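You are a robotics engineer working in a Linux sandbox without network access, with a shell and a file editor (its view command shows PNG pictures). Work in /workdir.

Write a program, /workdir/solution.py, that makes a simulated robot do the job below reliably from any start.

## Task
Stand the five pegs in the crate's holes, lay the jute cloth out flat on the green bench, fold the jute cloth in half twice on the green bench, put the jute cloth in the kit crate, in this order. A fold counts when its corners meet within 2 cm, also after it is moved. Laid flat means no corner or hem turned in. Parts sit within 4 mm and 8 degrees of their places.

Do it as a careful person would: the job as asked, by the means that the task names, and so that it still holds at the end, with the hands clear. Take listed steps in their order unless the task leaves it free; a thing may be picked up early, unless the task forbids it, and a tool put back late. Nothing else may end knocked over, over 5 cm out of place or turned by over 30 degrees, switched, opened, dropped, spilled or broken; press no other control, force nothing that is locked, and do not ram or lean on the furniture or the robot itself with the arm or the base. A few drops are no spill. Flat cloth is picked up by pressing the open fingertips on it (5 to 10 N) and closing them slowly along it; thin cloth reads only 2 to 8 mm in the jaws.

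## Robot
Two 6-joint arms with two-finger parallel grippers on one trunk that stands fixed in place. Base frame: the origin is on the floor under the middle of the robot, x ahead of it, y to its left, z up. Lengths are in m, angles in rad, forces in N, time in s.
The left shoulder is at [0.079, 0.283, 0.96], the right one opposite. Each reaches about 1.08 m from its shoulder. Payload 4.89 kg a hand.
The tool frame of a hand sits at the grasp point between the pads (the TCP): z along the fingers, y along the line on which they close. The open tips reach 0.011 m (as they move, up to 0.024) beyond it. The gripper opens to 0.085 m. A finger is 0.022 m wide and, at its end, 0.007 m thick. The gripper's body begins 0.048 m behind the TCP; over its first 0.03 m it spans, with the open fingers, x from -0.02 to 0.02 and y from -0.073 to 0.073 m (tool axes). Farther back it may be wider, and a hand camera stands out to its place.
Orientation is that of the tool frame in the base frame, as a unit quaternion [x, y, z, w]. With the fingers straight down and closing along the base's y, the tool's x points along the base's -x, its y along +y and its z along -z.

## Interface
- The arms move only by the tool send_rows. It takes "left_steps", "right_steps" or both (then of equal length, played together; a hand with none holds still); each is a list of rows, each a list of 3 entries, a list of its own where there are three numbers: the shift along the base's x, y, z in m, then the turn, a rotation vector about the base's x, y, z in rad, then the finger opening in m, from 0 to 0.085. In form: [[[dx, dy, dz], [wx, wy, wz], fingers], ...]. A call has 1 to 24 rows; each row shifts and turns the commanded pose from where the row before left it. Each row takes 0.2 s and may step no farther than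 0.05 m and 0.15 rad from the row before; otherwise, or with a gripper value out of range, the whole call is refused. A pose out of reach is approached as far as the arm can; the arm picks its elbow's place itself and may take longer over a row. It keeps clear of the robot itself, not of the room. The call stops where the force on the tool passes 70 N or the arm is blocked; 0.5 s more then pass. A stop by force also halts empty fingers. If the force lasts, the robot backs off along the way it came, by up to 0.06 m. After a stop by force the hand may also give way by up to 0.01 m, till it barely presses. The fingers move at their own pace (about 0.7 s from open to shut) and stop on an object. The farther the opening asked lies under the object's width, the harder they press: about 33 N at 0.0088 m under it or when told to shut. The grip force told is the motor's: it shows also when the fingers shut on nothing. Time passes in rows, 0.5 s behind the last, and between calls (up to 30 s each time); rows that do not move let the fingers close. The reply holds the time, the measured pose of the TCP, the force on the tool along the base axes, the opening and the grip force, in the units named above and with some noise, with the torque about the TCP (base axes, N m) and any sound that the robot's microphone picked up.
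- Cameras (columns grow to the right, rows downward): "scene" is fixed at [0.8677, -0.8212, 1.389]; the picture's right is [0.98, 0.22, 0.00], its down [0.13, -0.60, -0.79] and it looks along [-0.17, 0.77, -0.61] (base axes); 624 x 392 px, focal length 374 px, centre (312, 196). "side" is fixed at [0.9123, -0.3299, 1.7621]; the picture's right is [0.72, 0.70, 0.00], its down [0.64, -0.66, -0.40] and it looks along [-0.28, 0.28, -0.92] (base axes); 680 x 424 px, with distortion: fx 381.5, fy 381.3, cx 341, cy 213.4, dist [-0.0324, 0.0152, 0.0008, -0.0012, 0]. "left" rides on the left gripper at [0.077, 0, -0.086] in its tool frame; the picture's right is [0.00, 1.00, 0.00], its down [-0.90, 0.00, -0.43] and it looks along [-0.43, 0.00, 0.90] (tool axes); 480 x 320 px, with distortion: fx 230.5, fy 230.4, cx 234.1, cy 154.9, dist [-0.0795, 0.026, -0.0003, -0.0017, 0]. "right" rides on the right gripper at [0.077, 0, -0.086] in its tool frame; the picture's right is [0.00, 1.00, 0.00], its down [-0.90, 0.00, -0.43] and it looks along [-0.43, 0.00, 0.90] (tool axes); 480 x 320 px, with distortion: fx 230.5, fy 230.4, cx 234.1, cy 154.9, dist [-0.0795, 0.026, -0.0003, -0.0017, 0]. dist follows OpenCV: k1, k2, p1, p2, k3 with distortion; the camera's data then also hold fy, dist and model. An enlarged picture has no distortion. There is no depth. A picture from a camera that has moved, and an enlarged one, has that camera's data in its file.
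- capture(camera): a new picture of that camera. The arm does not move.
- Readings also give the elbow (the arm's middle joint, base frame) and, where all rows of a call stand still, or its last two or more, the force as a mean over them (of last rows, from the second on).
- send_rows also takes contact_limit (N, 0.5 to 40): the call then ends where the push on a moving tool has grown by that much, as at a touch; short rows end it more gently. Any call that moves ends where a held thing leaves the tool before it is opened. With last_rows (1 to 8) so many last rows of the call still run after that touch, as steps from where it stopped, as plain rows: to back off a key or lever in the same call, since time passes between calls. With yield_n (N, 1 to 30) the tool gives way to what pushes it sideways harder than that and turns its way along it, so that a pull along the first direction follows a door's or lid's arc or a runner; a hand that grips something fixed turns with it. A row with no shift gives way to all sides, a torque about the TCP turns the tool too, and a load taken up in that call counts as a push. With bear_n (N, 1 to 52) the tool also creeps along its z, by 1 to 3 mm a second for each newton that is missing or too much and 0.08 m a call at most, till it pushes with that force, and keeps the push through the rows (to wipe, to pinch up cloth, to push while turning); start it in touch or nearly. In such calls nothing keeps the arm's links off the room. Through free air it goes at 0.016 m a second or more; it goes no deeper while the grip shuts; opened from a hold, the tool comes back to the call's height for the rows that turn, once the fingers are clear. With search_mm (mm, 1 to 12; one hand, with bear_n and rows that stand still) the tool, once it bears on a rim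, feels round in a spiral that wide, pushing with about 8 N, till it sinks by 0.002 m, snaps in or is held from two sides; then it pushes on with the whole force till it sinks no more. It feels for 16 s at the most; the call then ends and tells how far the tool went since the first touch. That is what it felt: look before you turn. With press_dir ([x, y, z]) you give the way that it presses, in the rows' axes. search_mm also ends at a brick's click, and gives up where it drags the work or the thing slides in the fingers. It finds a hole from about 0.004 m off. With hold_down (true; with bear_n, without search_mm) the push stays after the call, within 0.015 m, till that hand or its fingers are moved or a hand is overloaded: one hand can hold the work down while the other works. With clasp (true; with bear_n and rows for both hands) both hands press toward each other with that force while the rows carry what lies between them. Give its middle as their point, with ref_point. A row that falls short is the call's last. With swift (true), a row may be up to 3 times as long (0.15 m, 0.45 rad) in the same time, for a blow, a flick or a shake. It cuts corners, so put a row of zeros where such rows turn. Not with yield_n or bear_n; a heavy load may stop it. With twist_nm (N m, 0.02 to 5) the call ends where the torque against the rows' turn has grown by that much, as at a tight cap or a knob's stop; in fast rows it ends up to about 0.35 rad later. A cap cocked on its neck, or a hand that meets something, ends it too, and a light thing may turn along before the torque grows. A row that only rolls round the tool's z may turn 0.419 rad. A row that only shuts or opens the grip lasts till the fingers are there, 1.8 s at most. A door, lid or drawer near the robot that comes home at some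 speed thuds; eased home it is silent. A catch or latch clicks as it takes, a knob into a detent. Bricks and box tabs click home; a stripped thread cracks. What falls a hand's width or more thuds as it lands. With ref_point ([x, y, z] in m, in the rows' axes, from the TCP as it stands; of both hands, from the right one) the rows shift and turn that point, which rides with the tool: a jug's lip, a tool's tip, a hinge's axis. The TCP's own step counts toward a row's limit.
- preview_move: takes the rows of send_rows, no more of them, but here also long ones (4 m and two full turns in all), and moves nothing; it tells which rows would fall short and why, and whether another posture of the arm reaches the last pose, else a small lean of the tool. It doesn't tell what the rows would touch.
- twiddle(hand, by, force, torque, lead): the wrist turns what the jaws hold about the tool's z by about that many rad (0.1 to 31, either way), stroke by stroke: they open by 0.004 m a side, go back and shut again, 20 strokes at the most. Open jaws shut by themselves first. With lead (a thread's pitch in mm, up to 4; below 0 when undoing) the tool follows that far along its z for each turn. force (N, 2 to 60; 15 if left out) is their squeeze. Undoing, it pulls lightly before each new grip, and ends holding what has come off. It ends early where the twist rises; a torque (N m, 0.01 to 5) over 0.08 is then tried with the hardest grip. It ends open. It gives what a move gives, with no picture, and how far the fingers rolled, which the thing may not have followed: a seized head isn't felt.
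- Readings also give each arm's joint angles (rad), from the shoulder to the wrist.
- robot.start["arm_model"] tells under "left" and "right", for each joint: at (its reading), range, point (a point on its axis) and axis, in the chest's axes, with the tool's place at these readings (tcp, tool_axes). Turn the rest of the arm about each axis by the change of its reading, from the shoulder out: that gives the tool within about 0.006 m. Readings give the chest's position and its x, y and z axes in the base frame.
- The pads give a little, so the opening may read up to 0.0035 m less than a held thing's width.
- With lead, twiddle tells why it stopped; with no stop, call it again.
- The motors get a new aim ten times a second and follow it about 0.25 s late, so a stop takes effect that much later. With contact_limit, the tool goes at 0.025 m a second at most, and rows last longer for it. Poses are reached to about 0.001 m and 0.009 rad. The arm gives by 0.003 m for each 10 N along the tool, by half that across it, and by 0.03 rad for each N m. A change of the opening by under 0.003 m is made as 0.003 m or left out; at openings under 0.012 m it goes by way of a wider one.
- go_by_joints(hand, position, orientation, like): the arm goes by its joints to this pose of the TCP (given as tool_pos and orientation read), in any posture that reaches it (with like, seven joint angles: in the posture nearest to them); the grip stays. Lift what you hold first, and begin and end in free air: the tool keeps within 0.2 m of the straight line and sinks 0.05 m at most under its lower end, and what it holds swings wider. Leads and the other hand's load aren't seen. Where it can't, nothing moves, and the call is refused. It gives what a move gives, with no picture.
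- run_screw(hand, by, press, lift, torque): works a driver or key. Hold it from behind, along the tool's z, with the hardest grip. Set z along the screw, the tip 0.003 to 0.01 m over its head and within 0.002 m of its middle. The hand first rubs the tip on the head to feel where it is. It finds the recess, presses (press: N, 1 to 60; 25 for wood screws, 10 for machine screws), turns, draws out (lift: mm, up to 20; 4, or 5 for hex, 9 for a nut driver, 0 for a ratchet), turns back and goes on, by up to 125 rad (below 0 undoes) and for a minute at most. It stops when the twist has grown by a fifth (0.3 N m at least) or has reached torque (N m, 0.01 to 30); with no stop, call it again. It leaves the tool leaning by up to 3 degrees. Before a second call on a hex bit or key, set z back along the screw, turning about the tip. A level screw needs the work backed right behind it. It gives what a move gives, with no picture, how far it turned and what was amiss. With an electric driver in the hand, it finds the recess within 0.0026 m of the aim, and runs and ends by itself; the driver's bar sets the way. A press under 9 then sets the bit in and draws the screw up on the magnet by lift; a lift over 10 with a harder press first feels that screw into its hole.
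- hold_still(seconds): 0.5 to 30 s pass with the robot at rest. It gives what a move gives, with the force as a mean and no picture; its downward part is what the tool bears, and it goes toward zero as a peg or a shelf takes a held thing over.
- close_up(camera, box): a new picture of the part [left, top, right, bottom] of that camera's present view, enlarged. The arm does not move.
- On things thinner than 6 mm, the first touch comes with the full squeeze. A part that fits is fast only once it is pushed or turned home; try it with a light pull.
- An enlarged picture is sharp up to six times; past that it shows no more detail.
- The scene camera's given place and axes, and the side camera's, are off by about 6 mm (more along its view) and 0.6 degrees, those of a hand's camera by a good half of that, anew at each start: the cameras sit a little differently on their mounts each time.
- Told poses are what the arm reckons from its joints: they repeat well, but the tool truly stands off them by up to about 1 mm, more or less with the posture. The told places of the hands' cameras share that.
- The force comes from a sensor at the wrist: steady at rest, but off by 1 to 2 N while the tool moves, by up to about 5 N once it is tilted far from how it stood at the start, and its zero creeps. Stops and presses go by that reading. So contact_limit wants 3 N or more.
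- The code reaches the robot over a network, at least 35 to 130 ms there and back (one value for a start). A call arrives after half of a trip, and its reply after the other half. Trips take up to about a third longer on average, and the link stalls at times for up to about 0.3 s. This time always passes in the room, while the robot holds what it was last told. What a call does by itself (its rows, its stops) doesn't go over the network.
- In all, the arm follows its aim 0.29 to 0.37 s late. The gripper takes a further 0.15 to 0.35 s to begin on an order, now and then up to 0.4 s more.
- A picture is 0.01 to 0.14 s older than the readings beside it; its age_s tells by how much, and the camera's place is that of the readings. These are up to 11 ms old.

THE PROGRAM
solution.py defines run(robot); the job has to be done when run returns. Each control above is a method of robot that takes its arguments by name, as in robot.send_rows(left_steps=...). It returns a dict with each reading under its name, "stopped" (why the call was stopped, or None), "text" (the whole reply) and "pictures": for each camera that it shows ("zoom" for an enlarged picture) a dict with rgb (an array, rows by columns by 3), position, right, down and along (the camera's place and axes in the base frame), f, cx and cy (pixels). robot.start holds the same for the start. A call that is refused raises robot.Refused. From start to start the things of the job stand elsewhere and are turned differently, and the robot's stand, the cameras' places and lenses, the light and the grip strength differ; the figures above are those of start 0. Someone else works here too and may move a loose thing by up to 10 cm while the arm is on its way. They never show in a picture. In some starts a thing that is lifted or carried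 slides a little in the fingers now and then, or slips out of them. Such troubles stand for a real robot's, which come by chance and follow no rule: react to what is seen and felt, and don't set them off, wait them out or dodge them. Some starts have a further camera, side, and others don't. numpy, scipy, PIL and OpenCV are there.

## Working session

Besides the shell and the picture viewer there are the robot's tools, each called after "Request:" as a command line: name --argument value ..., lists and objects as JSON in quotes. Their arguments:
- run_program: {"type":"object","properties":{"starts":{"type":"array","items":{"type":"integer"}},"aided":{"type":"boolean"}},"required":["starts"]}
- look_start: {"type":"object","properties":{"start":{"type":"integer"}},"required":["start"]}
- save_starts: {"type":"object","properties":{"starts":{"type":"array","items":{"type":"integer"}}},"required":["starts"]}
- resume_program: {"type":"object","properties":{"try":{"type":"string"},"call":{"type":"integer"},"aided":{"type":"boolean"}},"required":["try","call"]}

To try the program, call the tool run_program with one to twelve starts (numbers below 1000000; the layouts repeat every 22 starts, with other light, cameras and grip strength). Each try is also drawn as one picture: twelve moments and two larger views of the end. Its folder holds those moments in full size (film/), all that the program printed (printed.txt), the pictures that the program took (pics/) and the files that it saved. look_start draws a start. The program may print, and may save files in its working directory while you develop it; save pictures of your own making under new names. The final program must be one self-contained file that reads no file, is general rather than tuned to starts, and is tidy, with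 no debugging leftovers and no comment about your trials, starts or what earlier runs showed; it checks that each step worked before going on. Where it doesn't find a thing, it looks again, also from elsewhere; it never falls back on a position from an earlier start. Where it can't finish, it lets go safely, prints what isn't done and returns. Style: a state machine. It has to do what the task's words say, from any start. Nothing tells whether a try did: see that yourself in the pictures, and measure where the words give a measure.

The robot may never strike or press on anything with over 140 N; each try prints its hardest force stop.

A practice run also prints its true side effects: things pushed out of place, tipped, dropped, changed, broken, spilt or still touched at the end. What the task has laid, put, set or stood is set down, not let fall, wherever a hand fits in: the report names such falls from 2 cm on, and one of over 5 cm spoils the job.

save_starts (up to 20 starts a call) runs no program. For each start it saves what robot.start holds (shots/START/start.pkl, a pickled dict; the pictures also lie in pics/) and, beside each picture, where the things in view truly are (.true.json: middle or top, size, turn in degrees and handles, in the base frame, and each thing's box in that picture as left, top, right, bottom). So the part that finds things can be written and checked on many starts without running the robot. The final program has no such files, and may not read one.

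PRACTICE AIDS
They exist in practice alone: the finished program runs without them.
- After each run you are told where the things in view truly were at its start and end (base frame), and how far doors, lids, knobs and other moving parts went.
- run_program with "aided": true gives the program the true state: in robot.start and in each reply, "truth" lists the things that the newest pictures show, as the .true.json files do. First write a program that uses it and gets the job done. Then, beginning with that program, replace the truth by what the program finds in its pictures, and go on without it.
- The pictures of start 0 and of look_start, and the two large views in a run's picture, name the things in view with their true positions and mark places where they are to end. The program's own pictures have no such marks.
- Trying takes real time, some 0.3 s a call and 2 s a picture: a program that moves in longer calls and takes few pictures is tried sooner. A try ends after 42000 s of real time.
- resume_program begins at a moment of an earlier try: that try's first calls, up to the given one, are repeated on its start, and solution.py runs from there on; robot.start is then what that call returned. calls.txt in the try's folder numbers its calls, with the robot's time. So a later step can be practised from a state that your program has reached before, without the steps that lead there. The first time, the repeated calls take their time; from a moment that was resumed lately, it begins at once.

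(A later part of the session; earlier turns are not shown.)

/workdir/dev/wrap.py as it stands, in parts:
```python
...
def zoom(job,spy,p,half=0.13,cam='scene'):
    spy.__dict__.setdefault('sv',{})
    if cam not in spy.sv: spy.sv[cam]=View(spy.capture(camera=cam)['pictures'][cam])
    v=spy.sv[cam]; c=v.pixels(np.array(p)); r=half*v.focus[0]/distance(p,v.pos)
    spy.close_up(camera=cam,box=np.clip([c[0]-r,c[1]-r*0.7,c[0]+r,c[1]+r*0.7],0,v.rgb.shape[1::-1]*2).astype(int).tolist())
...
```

Request:
run_program --starts '[2,3,5,6,13,20,22,24,25,27,28,35]' --aided true

```text
start 2: the program ran to its end; ended at 205 s after 140 calls; force stops 0; side effects: none; picture: runs/074_start2/film.png
truly, at the start (base frame, m): ground peg middle [0.718, 0.284, 0.798], turned -72.0 degrees; ground peg middle [0.737, 0.34, 0.798], turned -72.0 degrees; ground peg middle [0.786, 0.306, 0.798], turned -72.0 degrees; ground peg middle [0.806, 0.363, 0.798], turned -72.0 degrees; ground peg middle [0.855, 0.328, 0.798], turned -72.0 degrees; jute cloth middle [0.778, -0.016, 0.744], its own corners [[0.634, 0.144, 0.741], [0.635, -0.2, 0.742], [0.666, -0.099, 0.742], [0.775, 0.054, 0.743]], 55% lying open; green bench top [0.86, -0.01, 0.74], turned -90.0 degrees; kit crate top [0.839, -0.37, 0.745], turned -90.0 degrees; peg block middle [0.779, 0.332, 0.757], turned -72.0 degrees; kit crate middle [0.82, -0.37, 0.76], turned -90.0 degrees
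truly, at the end (base frame, m): ground peg middle [0.718, 0.284, 0.798], turned -72.0 degrees; ground peg middle [0.737, 0.34, 0.798], turned -72.0 degrees; ground peg middle [0.786, 0.306, 0.798], turned -72.0 degrees; ground peg middle [0.806, 0.363, 0.798], turned -72.0 degrees; ground peg middle [0.855, 0.328, 0.798], turned -72.0 degrees; jute cloth middle [0.912, -0.01, 0.748], its own corners [[0.823, -0.121, 0.745], [0.959, -0.249, 0.761], [0.712, 0.097, 0.741], [1.006, 0.146, 0.764]], 56% lying open; green bench top [0.86, -0.01, 0.74], turned -90.0 degrees; kit crate top [0.839, -0.37, 0.745], turned -90.0 degrees; kit crate middle [0.82, -0.37, 0.76], turned -90.0 degrees; peg block middle [0.779, 0.332, 0.757], turned -72.0 degrees
FAULT spread left [0.622 0.149 0.866] [0.0, 0.0016] 43.4
spread: the left hand lost its hold
spread: the cloth's near hem does not lie free
spread: the cloth's near hem does not lie free
spread: the cloth's near hem does not lie free
spread: the cloth's near hem does not lie free
spread: the cloth's near hem does not lie free
spread: the cloth's near hem does not lie free
spread: a place is out of reach
recover_cloth: a place is out of reach
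Not done: lay the cloth flat; fold it once; fold it twice; put it in the crate

start 3: the program ran to its end; ended at 131 s after 86 calls; force stops 0; side effects: none; picture: runs/074_start3/film.png
truly, at the start (base frame, m): ground peg middle [0.691, 0.36, 0.798], turned -127.0 degrees; ground peg middle [0.749, 0.376, 0.798], turned -127.0 degrees; ground peg middle [0.749, 0.316, 0.798], turned -127.0 degrees; ground peg middle [0.806, 0.333, 0.798], turned -127.0 degrees; ground peg middle [0.806, 0.273, 0.798], turned -127.0 degrees; jute cloth middle [0.867, -0.004, 0.744], its own corners [[0.724, 0.157, 0.741], [0.723, -0.187, 0.742], [0.755, -0.087, 0.742], [0.865, 0.066, 0.743]], 56% lying open; green bench top [0.86, -0.01, 0.74], turned -90.0 degrees; kit crate top [0.839, -0.37, 0.745], turned -90.0 degrees; peg block middle [0.766, 0.336, 0.757], turned -127.0 degrees
truly, at the end (base frame, m): ground peg middle [0.691, 0.36, 0.798], turned -127.0 degrees; ground peg middle [0.749, 0.376, 0.798], turned -127.0 degrees; ground peg middle [0.749, 0.316, 0.798], turned -127.0 degrees; ground peg middle [0.806, 0.333, 0.798], turned -127.0 degrees; ground peg middle [0.806, 0.273, 0.798], turned -127.0 degrees; jute cloth middle [0.912, -0.031, 0.752], its own corners [[0.991, 0.198, 0.753], [0.848, 0.07, 0.743], [0.965, -0.191, 0.745], [0.763, -0.149, 0.744]], 40% lying open; green bench top [0.86, -0.01, 0.74], turned -90.0 degrees; kit crate top [0.839, -0.37, 0.745], turned -90.0 degrees; kit crate middle [0.82, -0.37, 0.76], turned -90.0 degrees
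FAULT spread right [ 0.697 -0.171  1.029] [0.0016, 0.0] 45.6
spread: the right hand lost its hold
spread: a place is out of reach
recover_cloth: a place is out of reach
recover_cloth: a place is out of reach
recover_cloth: a place is out of reach
recover_cloth: a place is out of reach
recover_cloth: a place is out of reach
recover_cloth: a place is out of reach
recover_cloth: a place is out of reach
Not done: lay the cloth flat; fold it once; fold it twice; put it in the crate

start 5: the program ran to its end; ended at 243 s after 142 calls; force stops 0; side effects: none; picture: runs/074_start5/film.png
truly, at the start (base frame, m): ground peg middle [0.826, 0.277, 0.798], turned -58.0 degrees; ground peg middle [0.83, 0.336, 0.798], turned -58.0 degrees; ground peg middle [0.887, 0.315, 0.798], turned -58.0 degrees; ground peg middle [0.891, 0.375, 0.798], turned -58.0 degrees; ground peg middle [0.947, 0.354, 0.798], turned -58.0 degrees; jute cloth middle [0.862, -0.003, 0.744], its own corners [[0.682, 0.116, 0.741], [0.769, -0.217, 0.742], [0.774, -0.111, 0.742], [0.843, 0.064, 0.743]], 56% lying open; green bench top [0.86, -0.01, 0.74], turned -90.0 degrees; kit crate top [0.839, -0.37, 0.745], turned -90.0 degrees; peg block middle [0.874, 0.338, 0.757], turned -58.0 degrees; kit crate middle [0.82, -0.37, 0.76], turned -90.0 degrees
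truly, at the end (base frame, m): ground peg middle [0.826, 0.277, 0.798], turned -58.0 degrees; ground peg middle [0.83, 0.336, 0.798], turned -58.0 degrees; ground peg middle [0.887, 0.315, 0.798], turned -58.0 degrees; ground peg middle [0.891, 0.375, 0.798], turned -58.0 degrees; ground peg middle [0.947, 0.354, 0.798], turned -58.0 degrees; jute cloth middle [0.933, 0.016, 0.752], its own corners [[1.024, 0.048, 0.741], [1.029, -0.186, 0.741], [0.729, 0.077, 0.741], [0.984, 0.101, 0.745]], 49% lying open; green bench top [0.86, -0.01, 0.74], turned -90.0 degrees; kit crate top [0.839, -0.37, 0.745], turned -90.0 degrees; peg block middle [0.874, 0.338, 0.757], turned -58.0 degrees
FAULT spread left [0.716 0.149 1.2  ] [0.0, 0.0017] 46.2
spread: the left hand lost its hold
spread: the cloth does not slide over the bench's edge
spread: a place is out of reach
recover_cloth: a place is out of reach
recover_cloth: a place is out of reach
recover_cloth: a place is out of reach
recover_cloth: a place is out of reach
recover_cloth: a place is out of reach
recover_cloth: a place is out of reach
Not done: lay the cloth flat; fold it once; fold it twice; put it in the crate

start 6: the program ran to its end; ended at 198 s after 141 calls; force stops 0; side effects: none; picture: runs/074_start6/film.png
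truly, at the start (base frame, m): ground peg middle [0.727, 0.25, 0.798], turned -82.0 degrees; ground peg middle [0.756, 0.302, 0.798], turned -82.0 degrees; ground peg middle [0.798, 0.26, 0.798], turned -82.0 degrees; ground peg middle [0.827, 0.312, 0.798], turned -82.0 degrees; ground peg middle [0.869, 0.27, 0.798], turned -82.0 degrees; jute cloth middle [0.789, -0.07, 0.744], its own corners [[0.647, 0.092, 0.741], [0.644, -0.252, 0.742], [0.676, -0.152, 0.742], [0.788, -0.001, 0.743]], 55% lying open; green bench top [0.86, -0.06, 0.74], turned -90.0 degrees; kit crate top [0.839, -0.42, 0.745], turned -90.0 degrees; peg block middle [0.796, 0.286, 0.757], turned -82.0 degrees; kit crate middle [0.82, -0.42, 0.76], turned -90.0 degrees
truly, at the end (base frame, m): ground peg middle [0.727, 0.25, 0.798], turned -82.0 degrees; ground peg middle [0.756, 0.302, 0.798], turned -82.0 degrees; ground peg middle [0.798, 0.26, 0.798], turned -82.0 degrees; ground peg middle [0.827, 0.312, 0.798], turned -82.0 degrees; ground peg middle [0.869, 0.27, 0.798], turned -82.0 degrees; jute cloth middle [0.961, -0.074, 0.752], its own corners [[1.034, 0.148, 0.744], [0.905, -0.106, 0.743], [1.005, -0.215, 0.761], [0.832, -0.167, 0.743]], 30% lying open; green bench top [0.86, -0.06, 0.74], turned -90.0 degrees; kit crate top [0.839, -0.42, 0.745], turned -90.0 degrees; kit crate middle [0.82, -0.42, 0.76], turned -90.0 degrees; peg block middle [0.796, 0.286, 0.757], turned -82.0 degrees
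FAULT spread right [ 0.857 -0.177  0.874] [0.0015, 0.0] 49.7
spread: the right hand lost its hold
spread: the cloth's near hem does not lie free
spread: the cloth's near hem does not lie free
spread: the cloth's near hem does not lie free
spread: the cloth's near hem does not lie free
spread: the cloth's near hem does not lie free
spread: the cloth's near hem does not lie free
spread: the cloth's near hem does not lie free
spread: the cloth's near hem does not lie free
Not done: lay the cloth flat; fold it once; fold it twice; put it in the crate

start 13: the program ran to its end; ended at 164 s after 102 calls; force stops 0; side effects: none; picture: runs/074_start13/film.png
truly, at the start (base frame, m): ground peg middle [0.676, 0.286, 0.798], turned -95.0 degrees; ground peg middle [0.717, 0.33, 0.798], turned -95.0 degrees; ground peg middle [0.748, 0.279, 0.798], turned -95.0 degrees; ground peg middle [0.788, 0.324, 0.798], turned -95.0 degrees; ground peg middle [0.82, 0.273, 0.798], turned -95.0 degrees; jute cloth middle [0.822, -0.031, 0.743], its own corners [[0.682, 0.133, 0.741], [0.675, -0.211, 0.742], [0.708, -0.111, 0.742], [0.823, 0.039, 0.743]], 55% lying open; green bench top [0.86, -0.01, 0.74], turned -90.0 degrees; kit crate top [0.839, -0.37, 0.745], turned -90.0 degrees; kit crate middle [0.82, -0.37, 0.76], turned -90.0 degrees; peg block middle [0.752, 0.306, 0.757], turned -95.0 degrees
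truly, at the end (base frame, m): ground peg middle [0.676, 0.286, 0.798], turned -95.0 degrees; ground peg middle [0.717, 0.33, 0.798], turned -95.0 degrees; ground peg middle [0.748, 0.279, 0.798], turned -95.0 degrees; ground peg middle [0.788, 0.324, 0.798], turned -95.0 degrees; ground peg middle [0.82, 0.273, 0.798], turned -95.0 degrees; jute cloth middle [0.942, -0.041, 0.746], its own corners [[0.723, -0.149, 0.742], [0.967, -0.227, 0.746], [0.85, 0.032, 0.742], [0.945, 0.226, 0.741]], 61% lying open; green bench top [0.86, -0.01, 0.74], turned -90.0 degrees; kit crate top [0.839, -0.37, 0.745], turned -90.0 degrees; kit crate middle [0.82, -0.37, 0.76], turned -90.0 degrees
FAULT fold_once right [ 0.648 -0.175  0.924] [0.0016, 0.0] 78.9
fold_once: the right hand lost its hold
spread: a place is out of reach
recover_cloth: a place is out of reach
recover_cloth: a place is out of reach
recover_cloth: a place is out of reach
recover_cloth: a place is out of reach
recover_cloth: a place is out of reach
recover_cloth: a place is out of reach
recover_cloth: a place is out of reach
Not done: lay the cloth flat; fold it once; fold it twice; put it in the crate

start 20: the program ran to its end; ended at 744 s after 353 calls; force stops 0; side effects: none; picture: runs/074_start20/film.png
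truly, at the start (base frame, m): ground peg middle [0.648, 0.292, 0.798], turned -87.0 degrees; ground peg middle [0.681, 0.341, 0.798], turned -87.0 degrees; ground peg middle [0.719, 0.295, 0.798], turned -87.0 degrees; ground peg middle [0.753, 0.344, 0.798], turned -87.0 degrees; ground peg middle [0.791, 0.298, 0.798], turned -87.0 degrees; jute cloth middle [0.81, -0.019, 0.744], its own corners [[0.655, 0.131, 0.741], [0.682, -0.213, 0.742], [0.706, -0.11, 0.742], [0.804, 0.05, 0.743]], 55% lying open; green bench top [0.86, -0.01, 0.74], turned -90.0 degrees; kit crate top [0.839, -0.37, 0.745], turned -90.0 degrees; peg block middle [0.72, 0.321, 0.757], turned -87.0 degrees; kit crate middle [0.82, -0.37, 0.76], turned -90.0 degrees
truly, at the end (base frame, m): ground peg middle [0.648, 0.292, 0.798], turned -87.0 degrees; ground peg middle [0.681, 0.341, 0.798], turned -87.0 degrees; ground peg middle [0.719, 0.295, 0.798], turned -87.0 degrees; ground peg middle [0.753, 0.344, 0.798], turned -87.0 degrees; ground peg middle [0.791, 0.298, 0.798], turned -87.0 degrees; jute cloth middle [0.751, 0.031, 0.746], its own corners [[0.872, 0.27, 0.741], [0.656, 0.181, 0.741], [0.645, -0.198, 0.741], [0.902, -0.147, 0.752]], 75% lying open; green bench top [0.86, -0.01, 0.74], turned -90.0 degrees; kit crate top [0.839, -0.37, 0.745], turned -90.0 degrees; peg block middle [0.72, 0.321, 0.757], turned -87.0 degrees; kit crate middle [0.82, -0.37, 0.76], turned -90.0 degrees
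FAULT fold_once left [0.847 0.158 0.971] [0.0, 0.0016] 86.1
fold_once: the left hand lost its hold
spread: the cloth does not slide over the bench's edge
Not done: lay the cloth flat; fold it once; fold it twice; put it in the crate

start 22: the program ran to its end; ended at 224 s after 157 calls; force stops 0; side effects: none; picture: runs/074_start22/film.png
truly, at the start (base frame, m): ground peg middle [0.67, 0.26, 0.798], turned -82.0 degrees; ground peg middle [0.699, 0.313, 0.798], turned -82.0 degrees; ground peg middle [0.741, 0.27, 0.798], turned -82.0 degrees; ground peg middle [0.77, 0.323, 0.798], turned -82.0 degrees; ground peg middle [0.812, 0.28, 0.798], turned -82.0 degrees; jute cloth middle [0.791, -0.028, 0.743], its own corners [[0.688, 0.161, 0.741], [0.61, -0.175, 0.742], [0.663, -0.083, 0.742], [0.806, 0.04, 0.743]], 56% lying open; green bench top [0.86, -0.01, 0.74], turned -90.0 degrees; kit crate top [0.839, -0.37, 0.745], turned -90.0 degrees; peg block middle [0.739, 0.297, 0.757], turned -82.0 degrees; kit crate middle [0.82, -0.37, 0.76], turned -90.0 degrees
truly, at the end (base frame, m): ground peg middle [0.67, 0.26, 0.798], turned -82.0 degrees; ground peg middle [0.699, 0.313, 0.798], turned -82.0 degrees; ground peg middle [0.741, 0.27, 0.798], turned -82.0 degrees; ground peg middle [0.77, 0.323, 0.798], turned -82.0 degrees; ground peg middle [0.812, 0.28, 0.798], turned -82.0 degrees; jute cloth middle [0.926, 0.028, 0.751], its own corners [[0.956, 0.203, 0.742], [0.841, 0.143, 0.741], [1.032, -0.168, 0.741], [0.869, 0.078, 0.77]], 29% lying open; green bench top [0.86, -0.01, 0.74], turned -90.0 degrees; kit crate top [0.839, -0.37, 0.745], turned -90.0 degrees; peg block middle [0.739, 0.297, 0.757], turned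 -82.0 degrees; kit crate middle [0.82, -0.37, 0.76], turned -90.0 degrees
FAULT fold_once left [0.7   0.159 1.071] [0.0, 0.0015] 82.1
fold_once: the left hand lost its hold
spread: the cloth's near hem does not lie free
spread: the cloth's near hem does not lie free
spread: the cloth's near hem does not lie free
spread: the cloth's near hem does not lie free
spread: the cloth's near hem does not lie free
spread: the cloth's near hem does not lie free
spread: the cloth's near hem does not lie free
spread: the cloth's near hem does not lie free
Not done: lay the cloth flat; fold it once; fold it twice; put it in the crate

start 24: the program ran to its end; ended at 193 s after 106 calls; force stops 0; side effects: none; picture: runs/074_start24/film.png
truly, at the start (base frame, m): ground peg middle [0.718, 0.284, 0.798], turned -72.0 degrees; ground peg middle [0.737, 0.34, 0.798], turned -72.0 degrees; ground peg middle [0.786, 0.306, 0.798], turned -72.0 degrees; ground peg middle [0.806, 0.363, 0.798], turned -72.0 degrees; ground peg middle [0.855, 0.328, 0.798], turned -72.0 degrees; jute cloth middle [0.778, -0.016, 0.744], its own corners [[0.634, 0.144, 0.741], [0.635, -0.2, 0.742], [0.666, -0.099, 0.742], [0.775, 0.054, 0.743]], 55% lying open; green bench top [0.86, -0.01, 0.74], turned -90.0 degrees; kit crate top [0.839, -0.37, 0.745], turned -90.0 degrees; peg block middle [0.779, 0.332, 0.757], turned -72.0 degrees; kit crate middle [0.82, -0.37, 0.76], turned -90.0 degrees
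truly, at the end (base frame, m): ground peg middle [0.718, 0.284, 0.798], turned -72.0 degrees; ground peg middle [0.737, 0.34, 0.798], turned -72.0 degrees; ground peg middle [0.786, 0.306, 0.798], turned -72.0 degrees; ground peg middle [0.806, 0.363, 0.798], turned -72.0 degrees; ground peg middle [0.855, 0.328, 0.798], turned -72.0 degrees; jute cloth middle [0.831, -0.363, 0.75], its own corners [[0.746, -0.458, 0.754], [0.736, -0.462, 0.746], [0.735, -0.461, 0.748], [0.74, -0.455, 0.749]], 26% lying open; green bench top [0.86, -0.01, 0.74], turned -90.0 degrees; kit crate top [0.839, -0.37, 0.745], turned -90.0 degrees; kit crate middle [0.82, -0.37, 0.76], turned -90.0 degrees; peg block middle [0.779, 0.332, 0.757], turned -72.0 degrees
FAULT fold_twice left [0.721 0.037 0.839] [0.0024, 0.0028] 128.2
Not done: stand the pegs in the crate; lay the cloth flat; fold it once; fold it twice; put it in the crate

start 25: the program ran to its end; ended at 627 s after 302 calls; force stops 0; side effects: none; picture: runs/074_start25/film.png
truly, at the start (base frame, m): ground peg middle [0.691, 0.36, 0.798], turned -127.0 degrees; ground peg middle [0.749, 0.376, 0.798], turned -127.0 degrees; ground peg middle [0.749, 0.316, 0.798], turned -127.0 degrees; ground peg middle [0.806, 0.333, 0.798], turned -127.0 degrees; ground peg middle [0.806, 0.273, 0.798], turned -127.0 degrees; jute cloth middle [0.867, -0.004, 0.744], its own corners [[0.724, 0.157, 0.741], [0.723, -0.187, 0.742], [0.755, -0.087, 0.742], [0.865, 0.066, 0.743]], 56% lying open; green bench top [0.86, -0.01, 0.74], turned -90.0 degrees; kit crate top [0.839, -0.37, 0.745], turned -90.0 degrees; kit crate middle [0.82, -0.37, 0.76], turned -90.0 degrees; peg block middle [0.766,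 0.336, 0.757], turned -127.0 degrees
truly, at the end (base frame, m): ground peg middle [0.691, 0.36, 0.798], turned -127.0 degrees; ground peg middle [0.749, 0.376, 0.798], turned -127.0 degrees; ground peg middle [0.749, 0.316, 0.798], turned -127.0 degrees; ground peg middle [0.806, 0.333, 0.798], turned -127.0 degrees; ground peg middle [0.806, 0.273, 0.798], turned -127.0 degrees; jute cloth middle [0.82, -0.015, 0.741], its own corners [[1.043, 0.169, 0.743], [1.045, -0.184, 0.743], [0.607, -0.194, 0.741], [0.605, 0.162, 0.741]], 100% lying open; green bench top [0.86, -0.01, 0.74], turned -90.0 degrees; kit crate top [0.839, -0.37, 0.745], turned -90.0 degrees; peg block middle [0.766, 0.336, 0.757], turned -127.0 degrees; kit crate middle [0.82, -0.37, 0.76], turned -90.0 degrees
FAULT fold_twice right [0.59  0.026 0.855] [0.0024, 0.0] 128.1
fold_twice: the right hand lost its hold
spread: the left hand did not get hold
FLAT at 626.9
Not done: fold it once; fold it twice; put it in the crate

start 27: the program ran to its end; ended at 158 s after 86 calls; force stops 0; side effects: none; picture: runs/074_start27/film.png
truly, at the start (base frame, m): ground peg middle [0.826, 0.277, 0.798], turned -58.0 degrees; ground peg middle [0.83, 0.336, 0.798], turned -58.0 degrees; ground peg middle [0.887, 0.315, 0.798], turned -58.0 degrees; ground peg middle [0.891, 0.375, 0.798], turned -58.0 degrees; ground peg middle [0.947, 0.354, 0.798], turned -58.0 degrees; jute cloth middle [0.862, -0.003, 0.744], its own corners [[0.682, 0.116, 0.741], [0.769, -0.217, 0.742], [0.774, -0.111, 0.742], [0.843, 0.064, 0.743]], 56% lying open; green bench top [0.86, -0.01, 0.74], turned -90.0 degrees; kit crate top [0.839, -0.37, 0.745], turned -90.0 degrees; kit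 crate middle [0.82, -0.37, 0.76], turned -90.0 degrees
truly, at the end (base frame, m): ground peg middle [0.826, 0.277, 0.798], turned -58.0 degrees; ground peg middle [0.83, 0.336, 0.798], turned -58.0 degrees; ground peg middle [0.887, 0.315, 0.798], turned -58.0 degrees; ground peg middle [0.891, 0.375, 0.798], turned -58.0 degrees; ground peg middle [0.947, 0.354, 0.798], turned -58.0 degrees; jute cloth middle [0.819, -0.017, 0.741], its own corners [[1.039, 0.164, 0.748], [1.044, -0.188, 0.741], [0.607, -0.197, 0.743], [0.605, 0.159, 0.741]], 100% lying open; green bench top [0.86, -0.01, 0.74], turned -90.0 degrees; kit crate top [0.839, -0.37, 0.745], turned -90.0 degrees; kit crate middle [0.82, -0.37, 0.76], turned -90.0 degrees; peg block middle [0.874, 0.338, 0.757], turned -58.0 degrees
FAULT spread left right [0.641 0.15  0.907] [0.0, 0.0] 49.0
spread: the left hand lost its hold
FLAT at 157.1
Not done: fold it once; fold it twice; put it in the crate

start 28: the program ran to its end; ended at 175 s after 96 calls; force stops 0; side effects: none; picture: runs/074_start28/film.png
truly, at the start (base frame, m): ground peg middle [0.727, 0.25, 0.798], turned -82.0 degrees; ground peg middle [0.756, 0.302, 0.798], turned -82.0 degrees; ground peg middle [0.798, 0.26, 0.798], turned -82.0 degrees; ground peg middle [0.827, 0.312, 0.798], turned -82.0 degrees; ground peg middle [0.869, 0.27, 0.798], turned -82.0 degrees; jute cloth middle [0.789, -0.07, 0.744], its own corners [[0.647, 0.092, 0.741], [0.644, -0.252, 0.742], [0.676, -0.152, 0.742], [0.788, -0.001, 0.743]], 55% lying open; green bench top [0.86, -0.06, 0.74], turned -90.0 degrees; kit crate top [0.839, -0.42, 0.745], turned -90.0 degrees; peg block middle [0.796, 0.286, 0.757],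 turned -82.0 degrees; kit crate middle [0.82, -0.42, 0.76], turned -90.0 degrees
truly, at the end (base frame, m): ground peg middle [0.727, 0.25, 0.798], turned -82.0 degrees; ground peg middle [0.756, 0.302, 0.798], turned -82.0 degrees; ground peg middle [0.798, 0.26, 0.798], turned -82.0 degrees; ground peg middle [0.827, 0.312, 0.798], turned -82.0 degrees; ground peg middle [0.869, 0.27, 0.798], turned -82.0 degrees; jute cloth middle [0.818, -0.017, 0.741], its own corners [[1.04, 0.166, 0.743], [1.043, -0.189, 0.741], [0.607, -0.191, 0.744], [0.603, 0.16, 0.742]], 100% lying open; green bench top [0.86, -0.06, 0.74], turned -90.0 degrees; kit crate top [0.839, -0.42, 0.745], turned -90.0 degrees; peg block middle [0.796, 0.286, 0.757], turned -82.0 degrees; kit crate middle [0.82, -0.42, 0.76], turned -90.0 degrees
FAULT spread left right [0.7   0.149 1.071] [0.0, 0.0] 44.9
spread: the left hand lost its hold
FLAT at 174.3
Not done: fold it once; fold it twice; put it in the crate

start 35: the program ran to its end; ended at 296 s after 192 calls; force stops 0; side effects: none; picture: runs/074_start35/film.png
truly, at the start (base frame, m): ground peg middle [0.676, 0.286, 0.798], turned -95.0 degrees; ground peg middle [0.717, 0.33, 0.798], turned -95.0 degrees; ground peg middle [0.748, 0.279, 0.798], turned -95.0 degrees; ground peg middle [0.788, 0.324, 0.798], turned -95.0 degrees; ground peg middle [0.82, 0.273, 0.798], turned -95.0 degrees; jute cloth middle [0.822, -0.031, 0.743], its own corners [[0.682, 0.133, 0.741], [0.675, -0.211, 0.742], [0.708, -0.111, 0.742], [0.823, 0.039, 0.743]], 55% lying open; green bench top [0.86, -0.01, 0.74], turned -90.0 degrees; kit crate top [0.839, -0.37, 0.745], turned -90.0 degrees; peg block middle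 [0.752, 0.306, 0.757], turned -95.0 degrees; kit crate middle [0.82, -0.37, 0.76], turned -90.0 degrees
truly, at the end (base frame, m): ground peg middle [0.676, 0.286, 0.798], turned -95.0 degrees; ground peg middle [0.717, 0.33, 0.798], turned -95.0 degrees; ground peg middle [0.748, 0.279, 0.798], turned -95.0 degrees; ground peg middle [0.788, 0.324, 0.798], turned -95.0 degrees; ground peg middle [0.82, 0.273, 0.798], turned -95.0 degrees; jute cloth middle [0.717, -0.105, 0.744], its own corners [[0.591, -0.172, 0.746], [0.613, -0.176, 0.741], [0.61, -0.176, 0.742], [0.6, -0.178, 0.741]], 27% lying open; green bench top [0.86, -0.01, 0.74], turned -90.0 degrees; kit crate top [0.839, -0.37, 0.745], turned -90.0 degrees; peg block middle [0.752, 0.306, 0.757], turned -95.0 degrees; kit crate middle [0.82, -0.37, 0.76], turned -90.0 degrees
FAULT stow right [ 0.643 -0.136  0.882] [0.0851, 0.0] 182.2
stow: the right hand lost its hold
spread: the cloth's near hem does not lie free
spread: the cloth's near hem does not lie free
spread: the cloth's near hem does not lie free
spread: the cloth's near hem does not lie free
spread: the cloth's near hem does not lie free
spread: the cloth's near hem does not lie free
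spread: the cloth's near hem does not lie free
spread: the cloth's near hem does not lie free
Not done: lay the cloth flat; fold it once; fold it twice; put it in the crate
```

```bash
cd /workdir && for s in 3 5 13 2; do echo == $s; python3 dev/lg.py 074_start$s odd see_cloth spread | grep -v '^ *C ' | cut -c1-260 | grep -B2 -A3 -m2 'out of reach'; done; python3 - <<'E'
import cv2,numpy as np,glob
rows=[]
for s in (2,3,5,6,13,22,20,25,35):
    F=sorted(glob.glob(f'runs/074_start{s}/pics/*zoom.png'))
    if s in(13,22,20): F=F[2:]
    elif s==25: F=F[3:]
    elif s==35: F=F[4:]
    else: F=F[1:]
    if s not in (20,25): F=F[:1]
    for f in F[:10]:
        i=cv2.resize(cv2.imread(f),(300,210),interpolation=cv2.INTER_AREA); cv2.putText(i,f'{s} {f[-12:-9]}',(3,16),0,0.6,(0,0,255),2); rows.append(i)
while len(rows)%5: rows.append(rows[0]*0)
cv2.imwrite('/tmp/m.png',np.vstack([np.hstack(rows[i:i+5]) for i in range(0,len(rows),5)]))
E
```

```text
== 3
 107.6 n 63 spread gaps [29.6 30.4] crate [ 820. -370.] -90.0
 110.9 n 66 see_cloth gaps [85.3 85.3] crate [ 820. -370.] -90.0 near [ 760.4 -149.3 1034.3 -214.5] far [ 989.5  -27.  1050.5 -211. ] lane -0.01 area 34598
 113.8 n 68 odd ['right hand out of reach, approached as far as the arm can: row 9 (row 9: joint 3 at its end (1 is at the shoulder); short by 0.005 m and 0.017 rad)']
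 113.8 n 68 spread gaps [0. 0.] SETBACK a place is out of reach crate [ 820. -370.] -90.0
 116.6 n 70 odd ['right hand out of reach, approached as far as the arm can: row 2 (row 2: joint 3 at its end (1 is at the shoulder); short by 0.019 m and 0.0 rad)']
 118.5 n 72 odd ['right hand out of reach, approached as far as the arm can: row 1 (row 1: joint 3 at its end (1 is at the shoulder); short by 0.008 m and 0.0 rad)']
 122.2 n 76 odd ['right hand out of reach, approached as far as the arm can: row 1 (row 1: joint 3 at its end (1 is at the shoulder); short by 0.01 m and 0.0 rad)']
== 5
 221.1 n121 spread gaps [30.  29.5] crate [ 820. -370.] -90.0
 224.4 n124 see_cloth gaps [85.2 85.2] crate [ 820. -370.] -90.0 near [944.4 211.5 727.3  80.4] far [1093.3  151.  1030.3   -5. ] lane -0.01 area 46995
 227.8 n126 odd ['left hand out of reach, approached as far as the arm can: row 12 (row 12: joint 3 at its end (1 is at the shoulder); short by 0.011 m and 0.052 rad)']
 227.8 n126 spread gaps [0. 0.] SETBACK a place is out of reach crate [ 820. -370.] -90.0
 230.5 n128 odd ['left hand out of reach, approached as far as the arm can: row 2 (row 2: joint 3 at its end (1 is at the shoulder); short by 0.019 m and 0.0 rad)']
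 236.2 n134 odd ['left hand out of reach, approached as far as the arm can: row 1 (row 1: the arm would meet the other arm; short by 0.007 m and 0.0 rad)', 'right hand out of reach, approached as far as the arm can: row 1 (row 1: the arm would meet the other a
 238.0 n136 odd ['left hand out of reach, approached as far as the arm can: row 1 (row 1: the arm would meet the other arm; short by 0.011 m and 0.0 rad)', 'right hand out of reach, approached as far as the arm can: row 1 (row 1: the arm would meet the other a
== 13
 138.3 n 79 spread gaps [29.7 30.4] crate [ 820. -370.] -90.0
 141.6 n 82 see_cloth gaps [84.9 85.1] crate [ 820. -370.] -90.0 near [ 722.6 -145.2  949.5 -247. ] far [1062.7  -26.  1078.7 -184. ] lane -0.01 area 51248
 145.7 n 84 odd ['left hand out of reach, approached as far as the arm can: row 12 (row 12: the arm would meet the other arm; short by 0.024 m and 0.105 rad)']
 145.7 n 84 spread gaps [0. 0.] SETBACK a place is out of reach crate [ 820. -370.] -90.0
 149.2 n 86 odd ['right hand out of reach, approached as far as the arm can: row 3 (row 3: joint 3 at its end (1 is at the shoulder); short by 0.019 m and 0.0 rad)']
 151.1 n 88 odd ['right hand out of reach, approached as far as the arm can: row 2 (row 2: joint 3 at its end (1 is at the shoulder); short by 0.019 m and 0.0 rad)']
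 153.7 n 90 odd ['left hand out of reach, approached as far as the arm can: row 2 (row 2: the arm would meet the other arm; short by 0.017 m and 0.0 rad)', 'right hand out of reach, approached as far as the arm can: row 2 (row 2: joint 3 at its end (1 is at th
== 2
 184.3 n124 spread gaps [84.8 85.2] SETBACK the cloth's near hem does not lie free crate [ 820. -370.] -90.0
 194.1 n132 see_cloth gaps [84.8 85.2] crate [ 820. -370.] -90.0 near [ 710.7   96.9  935.3 -251.8] far [1070.1  178.  1042.1 -204. ] lane -0.01 area 83913
 197.9 n134 odd ['right hand out of reach, approached as far as the arm can: row 12 (row 12: joint 3 at its end (1 is at the shoulder); short by 0.009 m and 0.035 rad)']
 197.9 n134 spread gaps [0. 0.] SETBACK a place is out of reach crate [ 820. -370.] -90.0
 200.6 n136 odd ['right hand out of reach, approached as far as the arm can: row 2 (row 2: joint 3 at its end (1 is at the shoulder); short by 0.019 m and 0.0 rad)']
```

View /tmp/m.png

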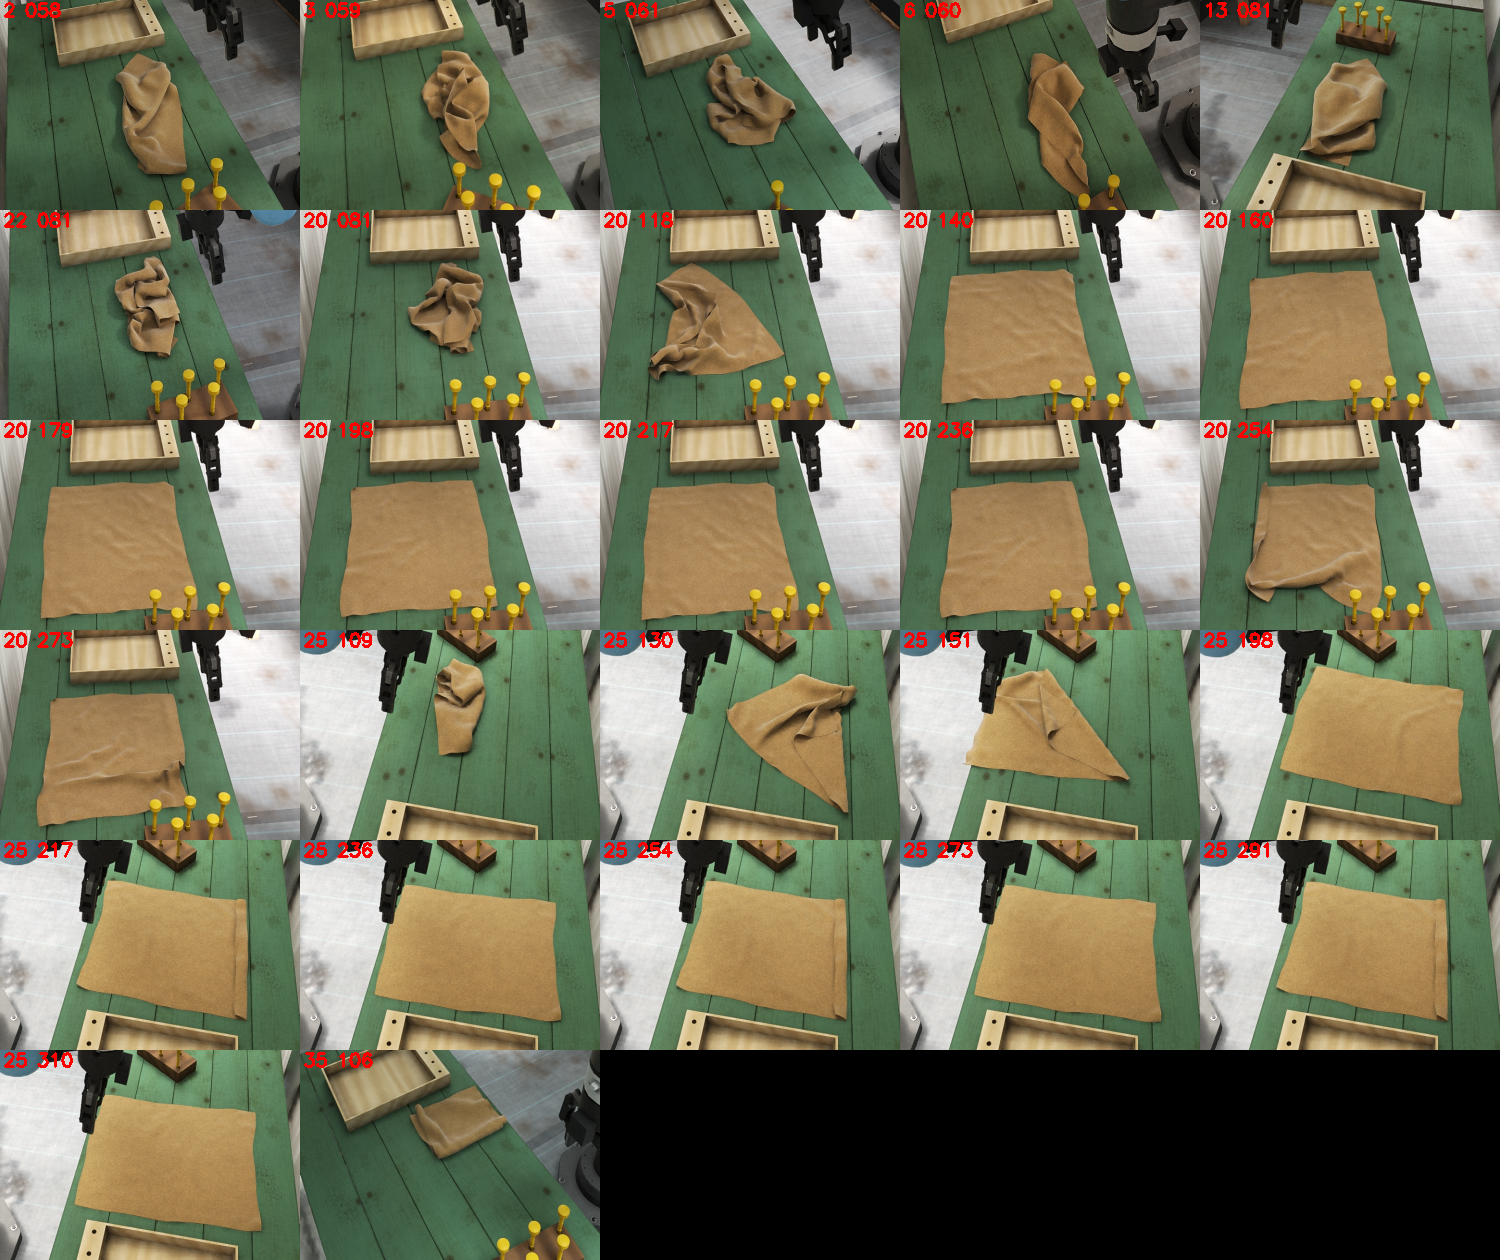

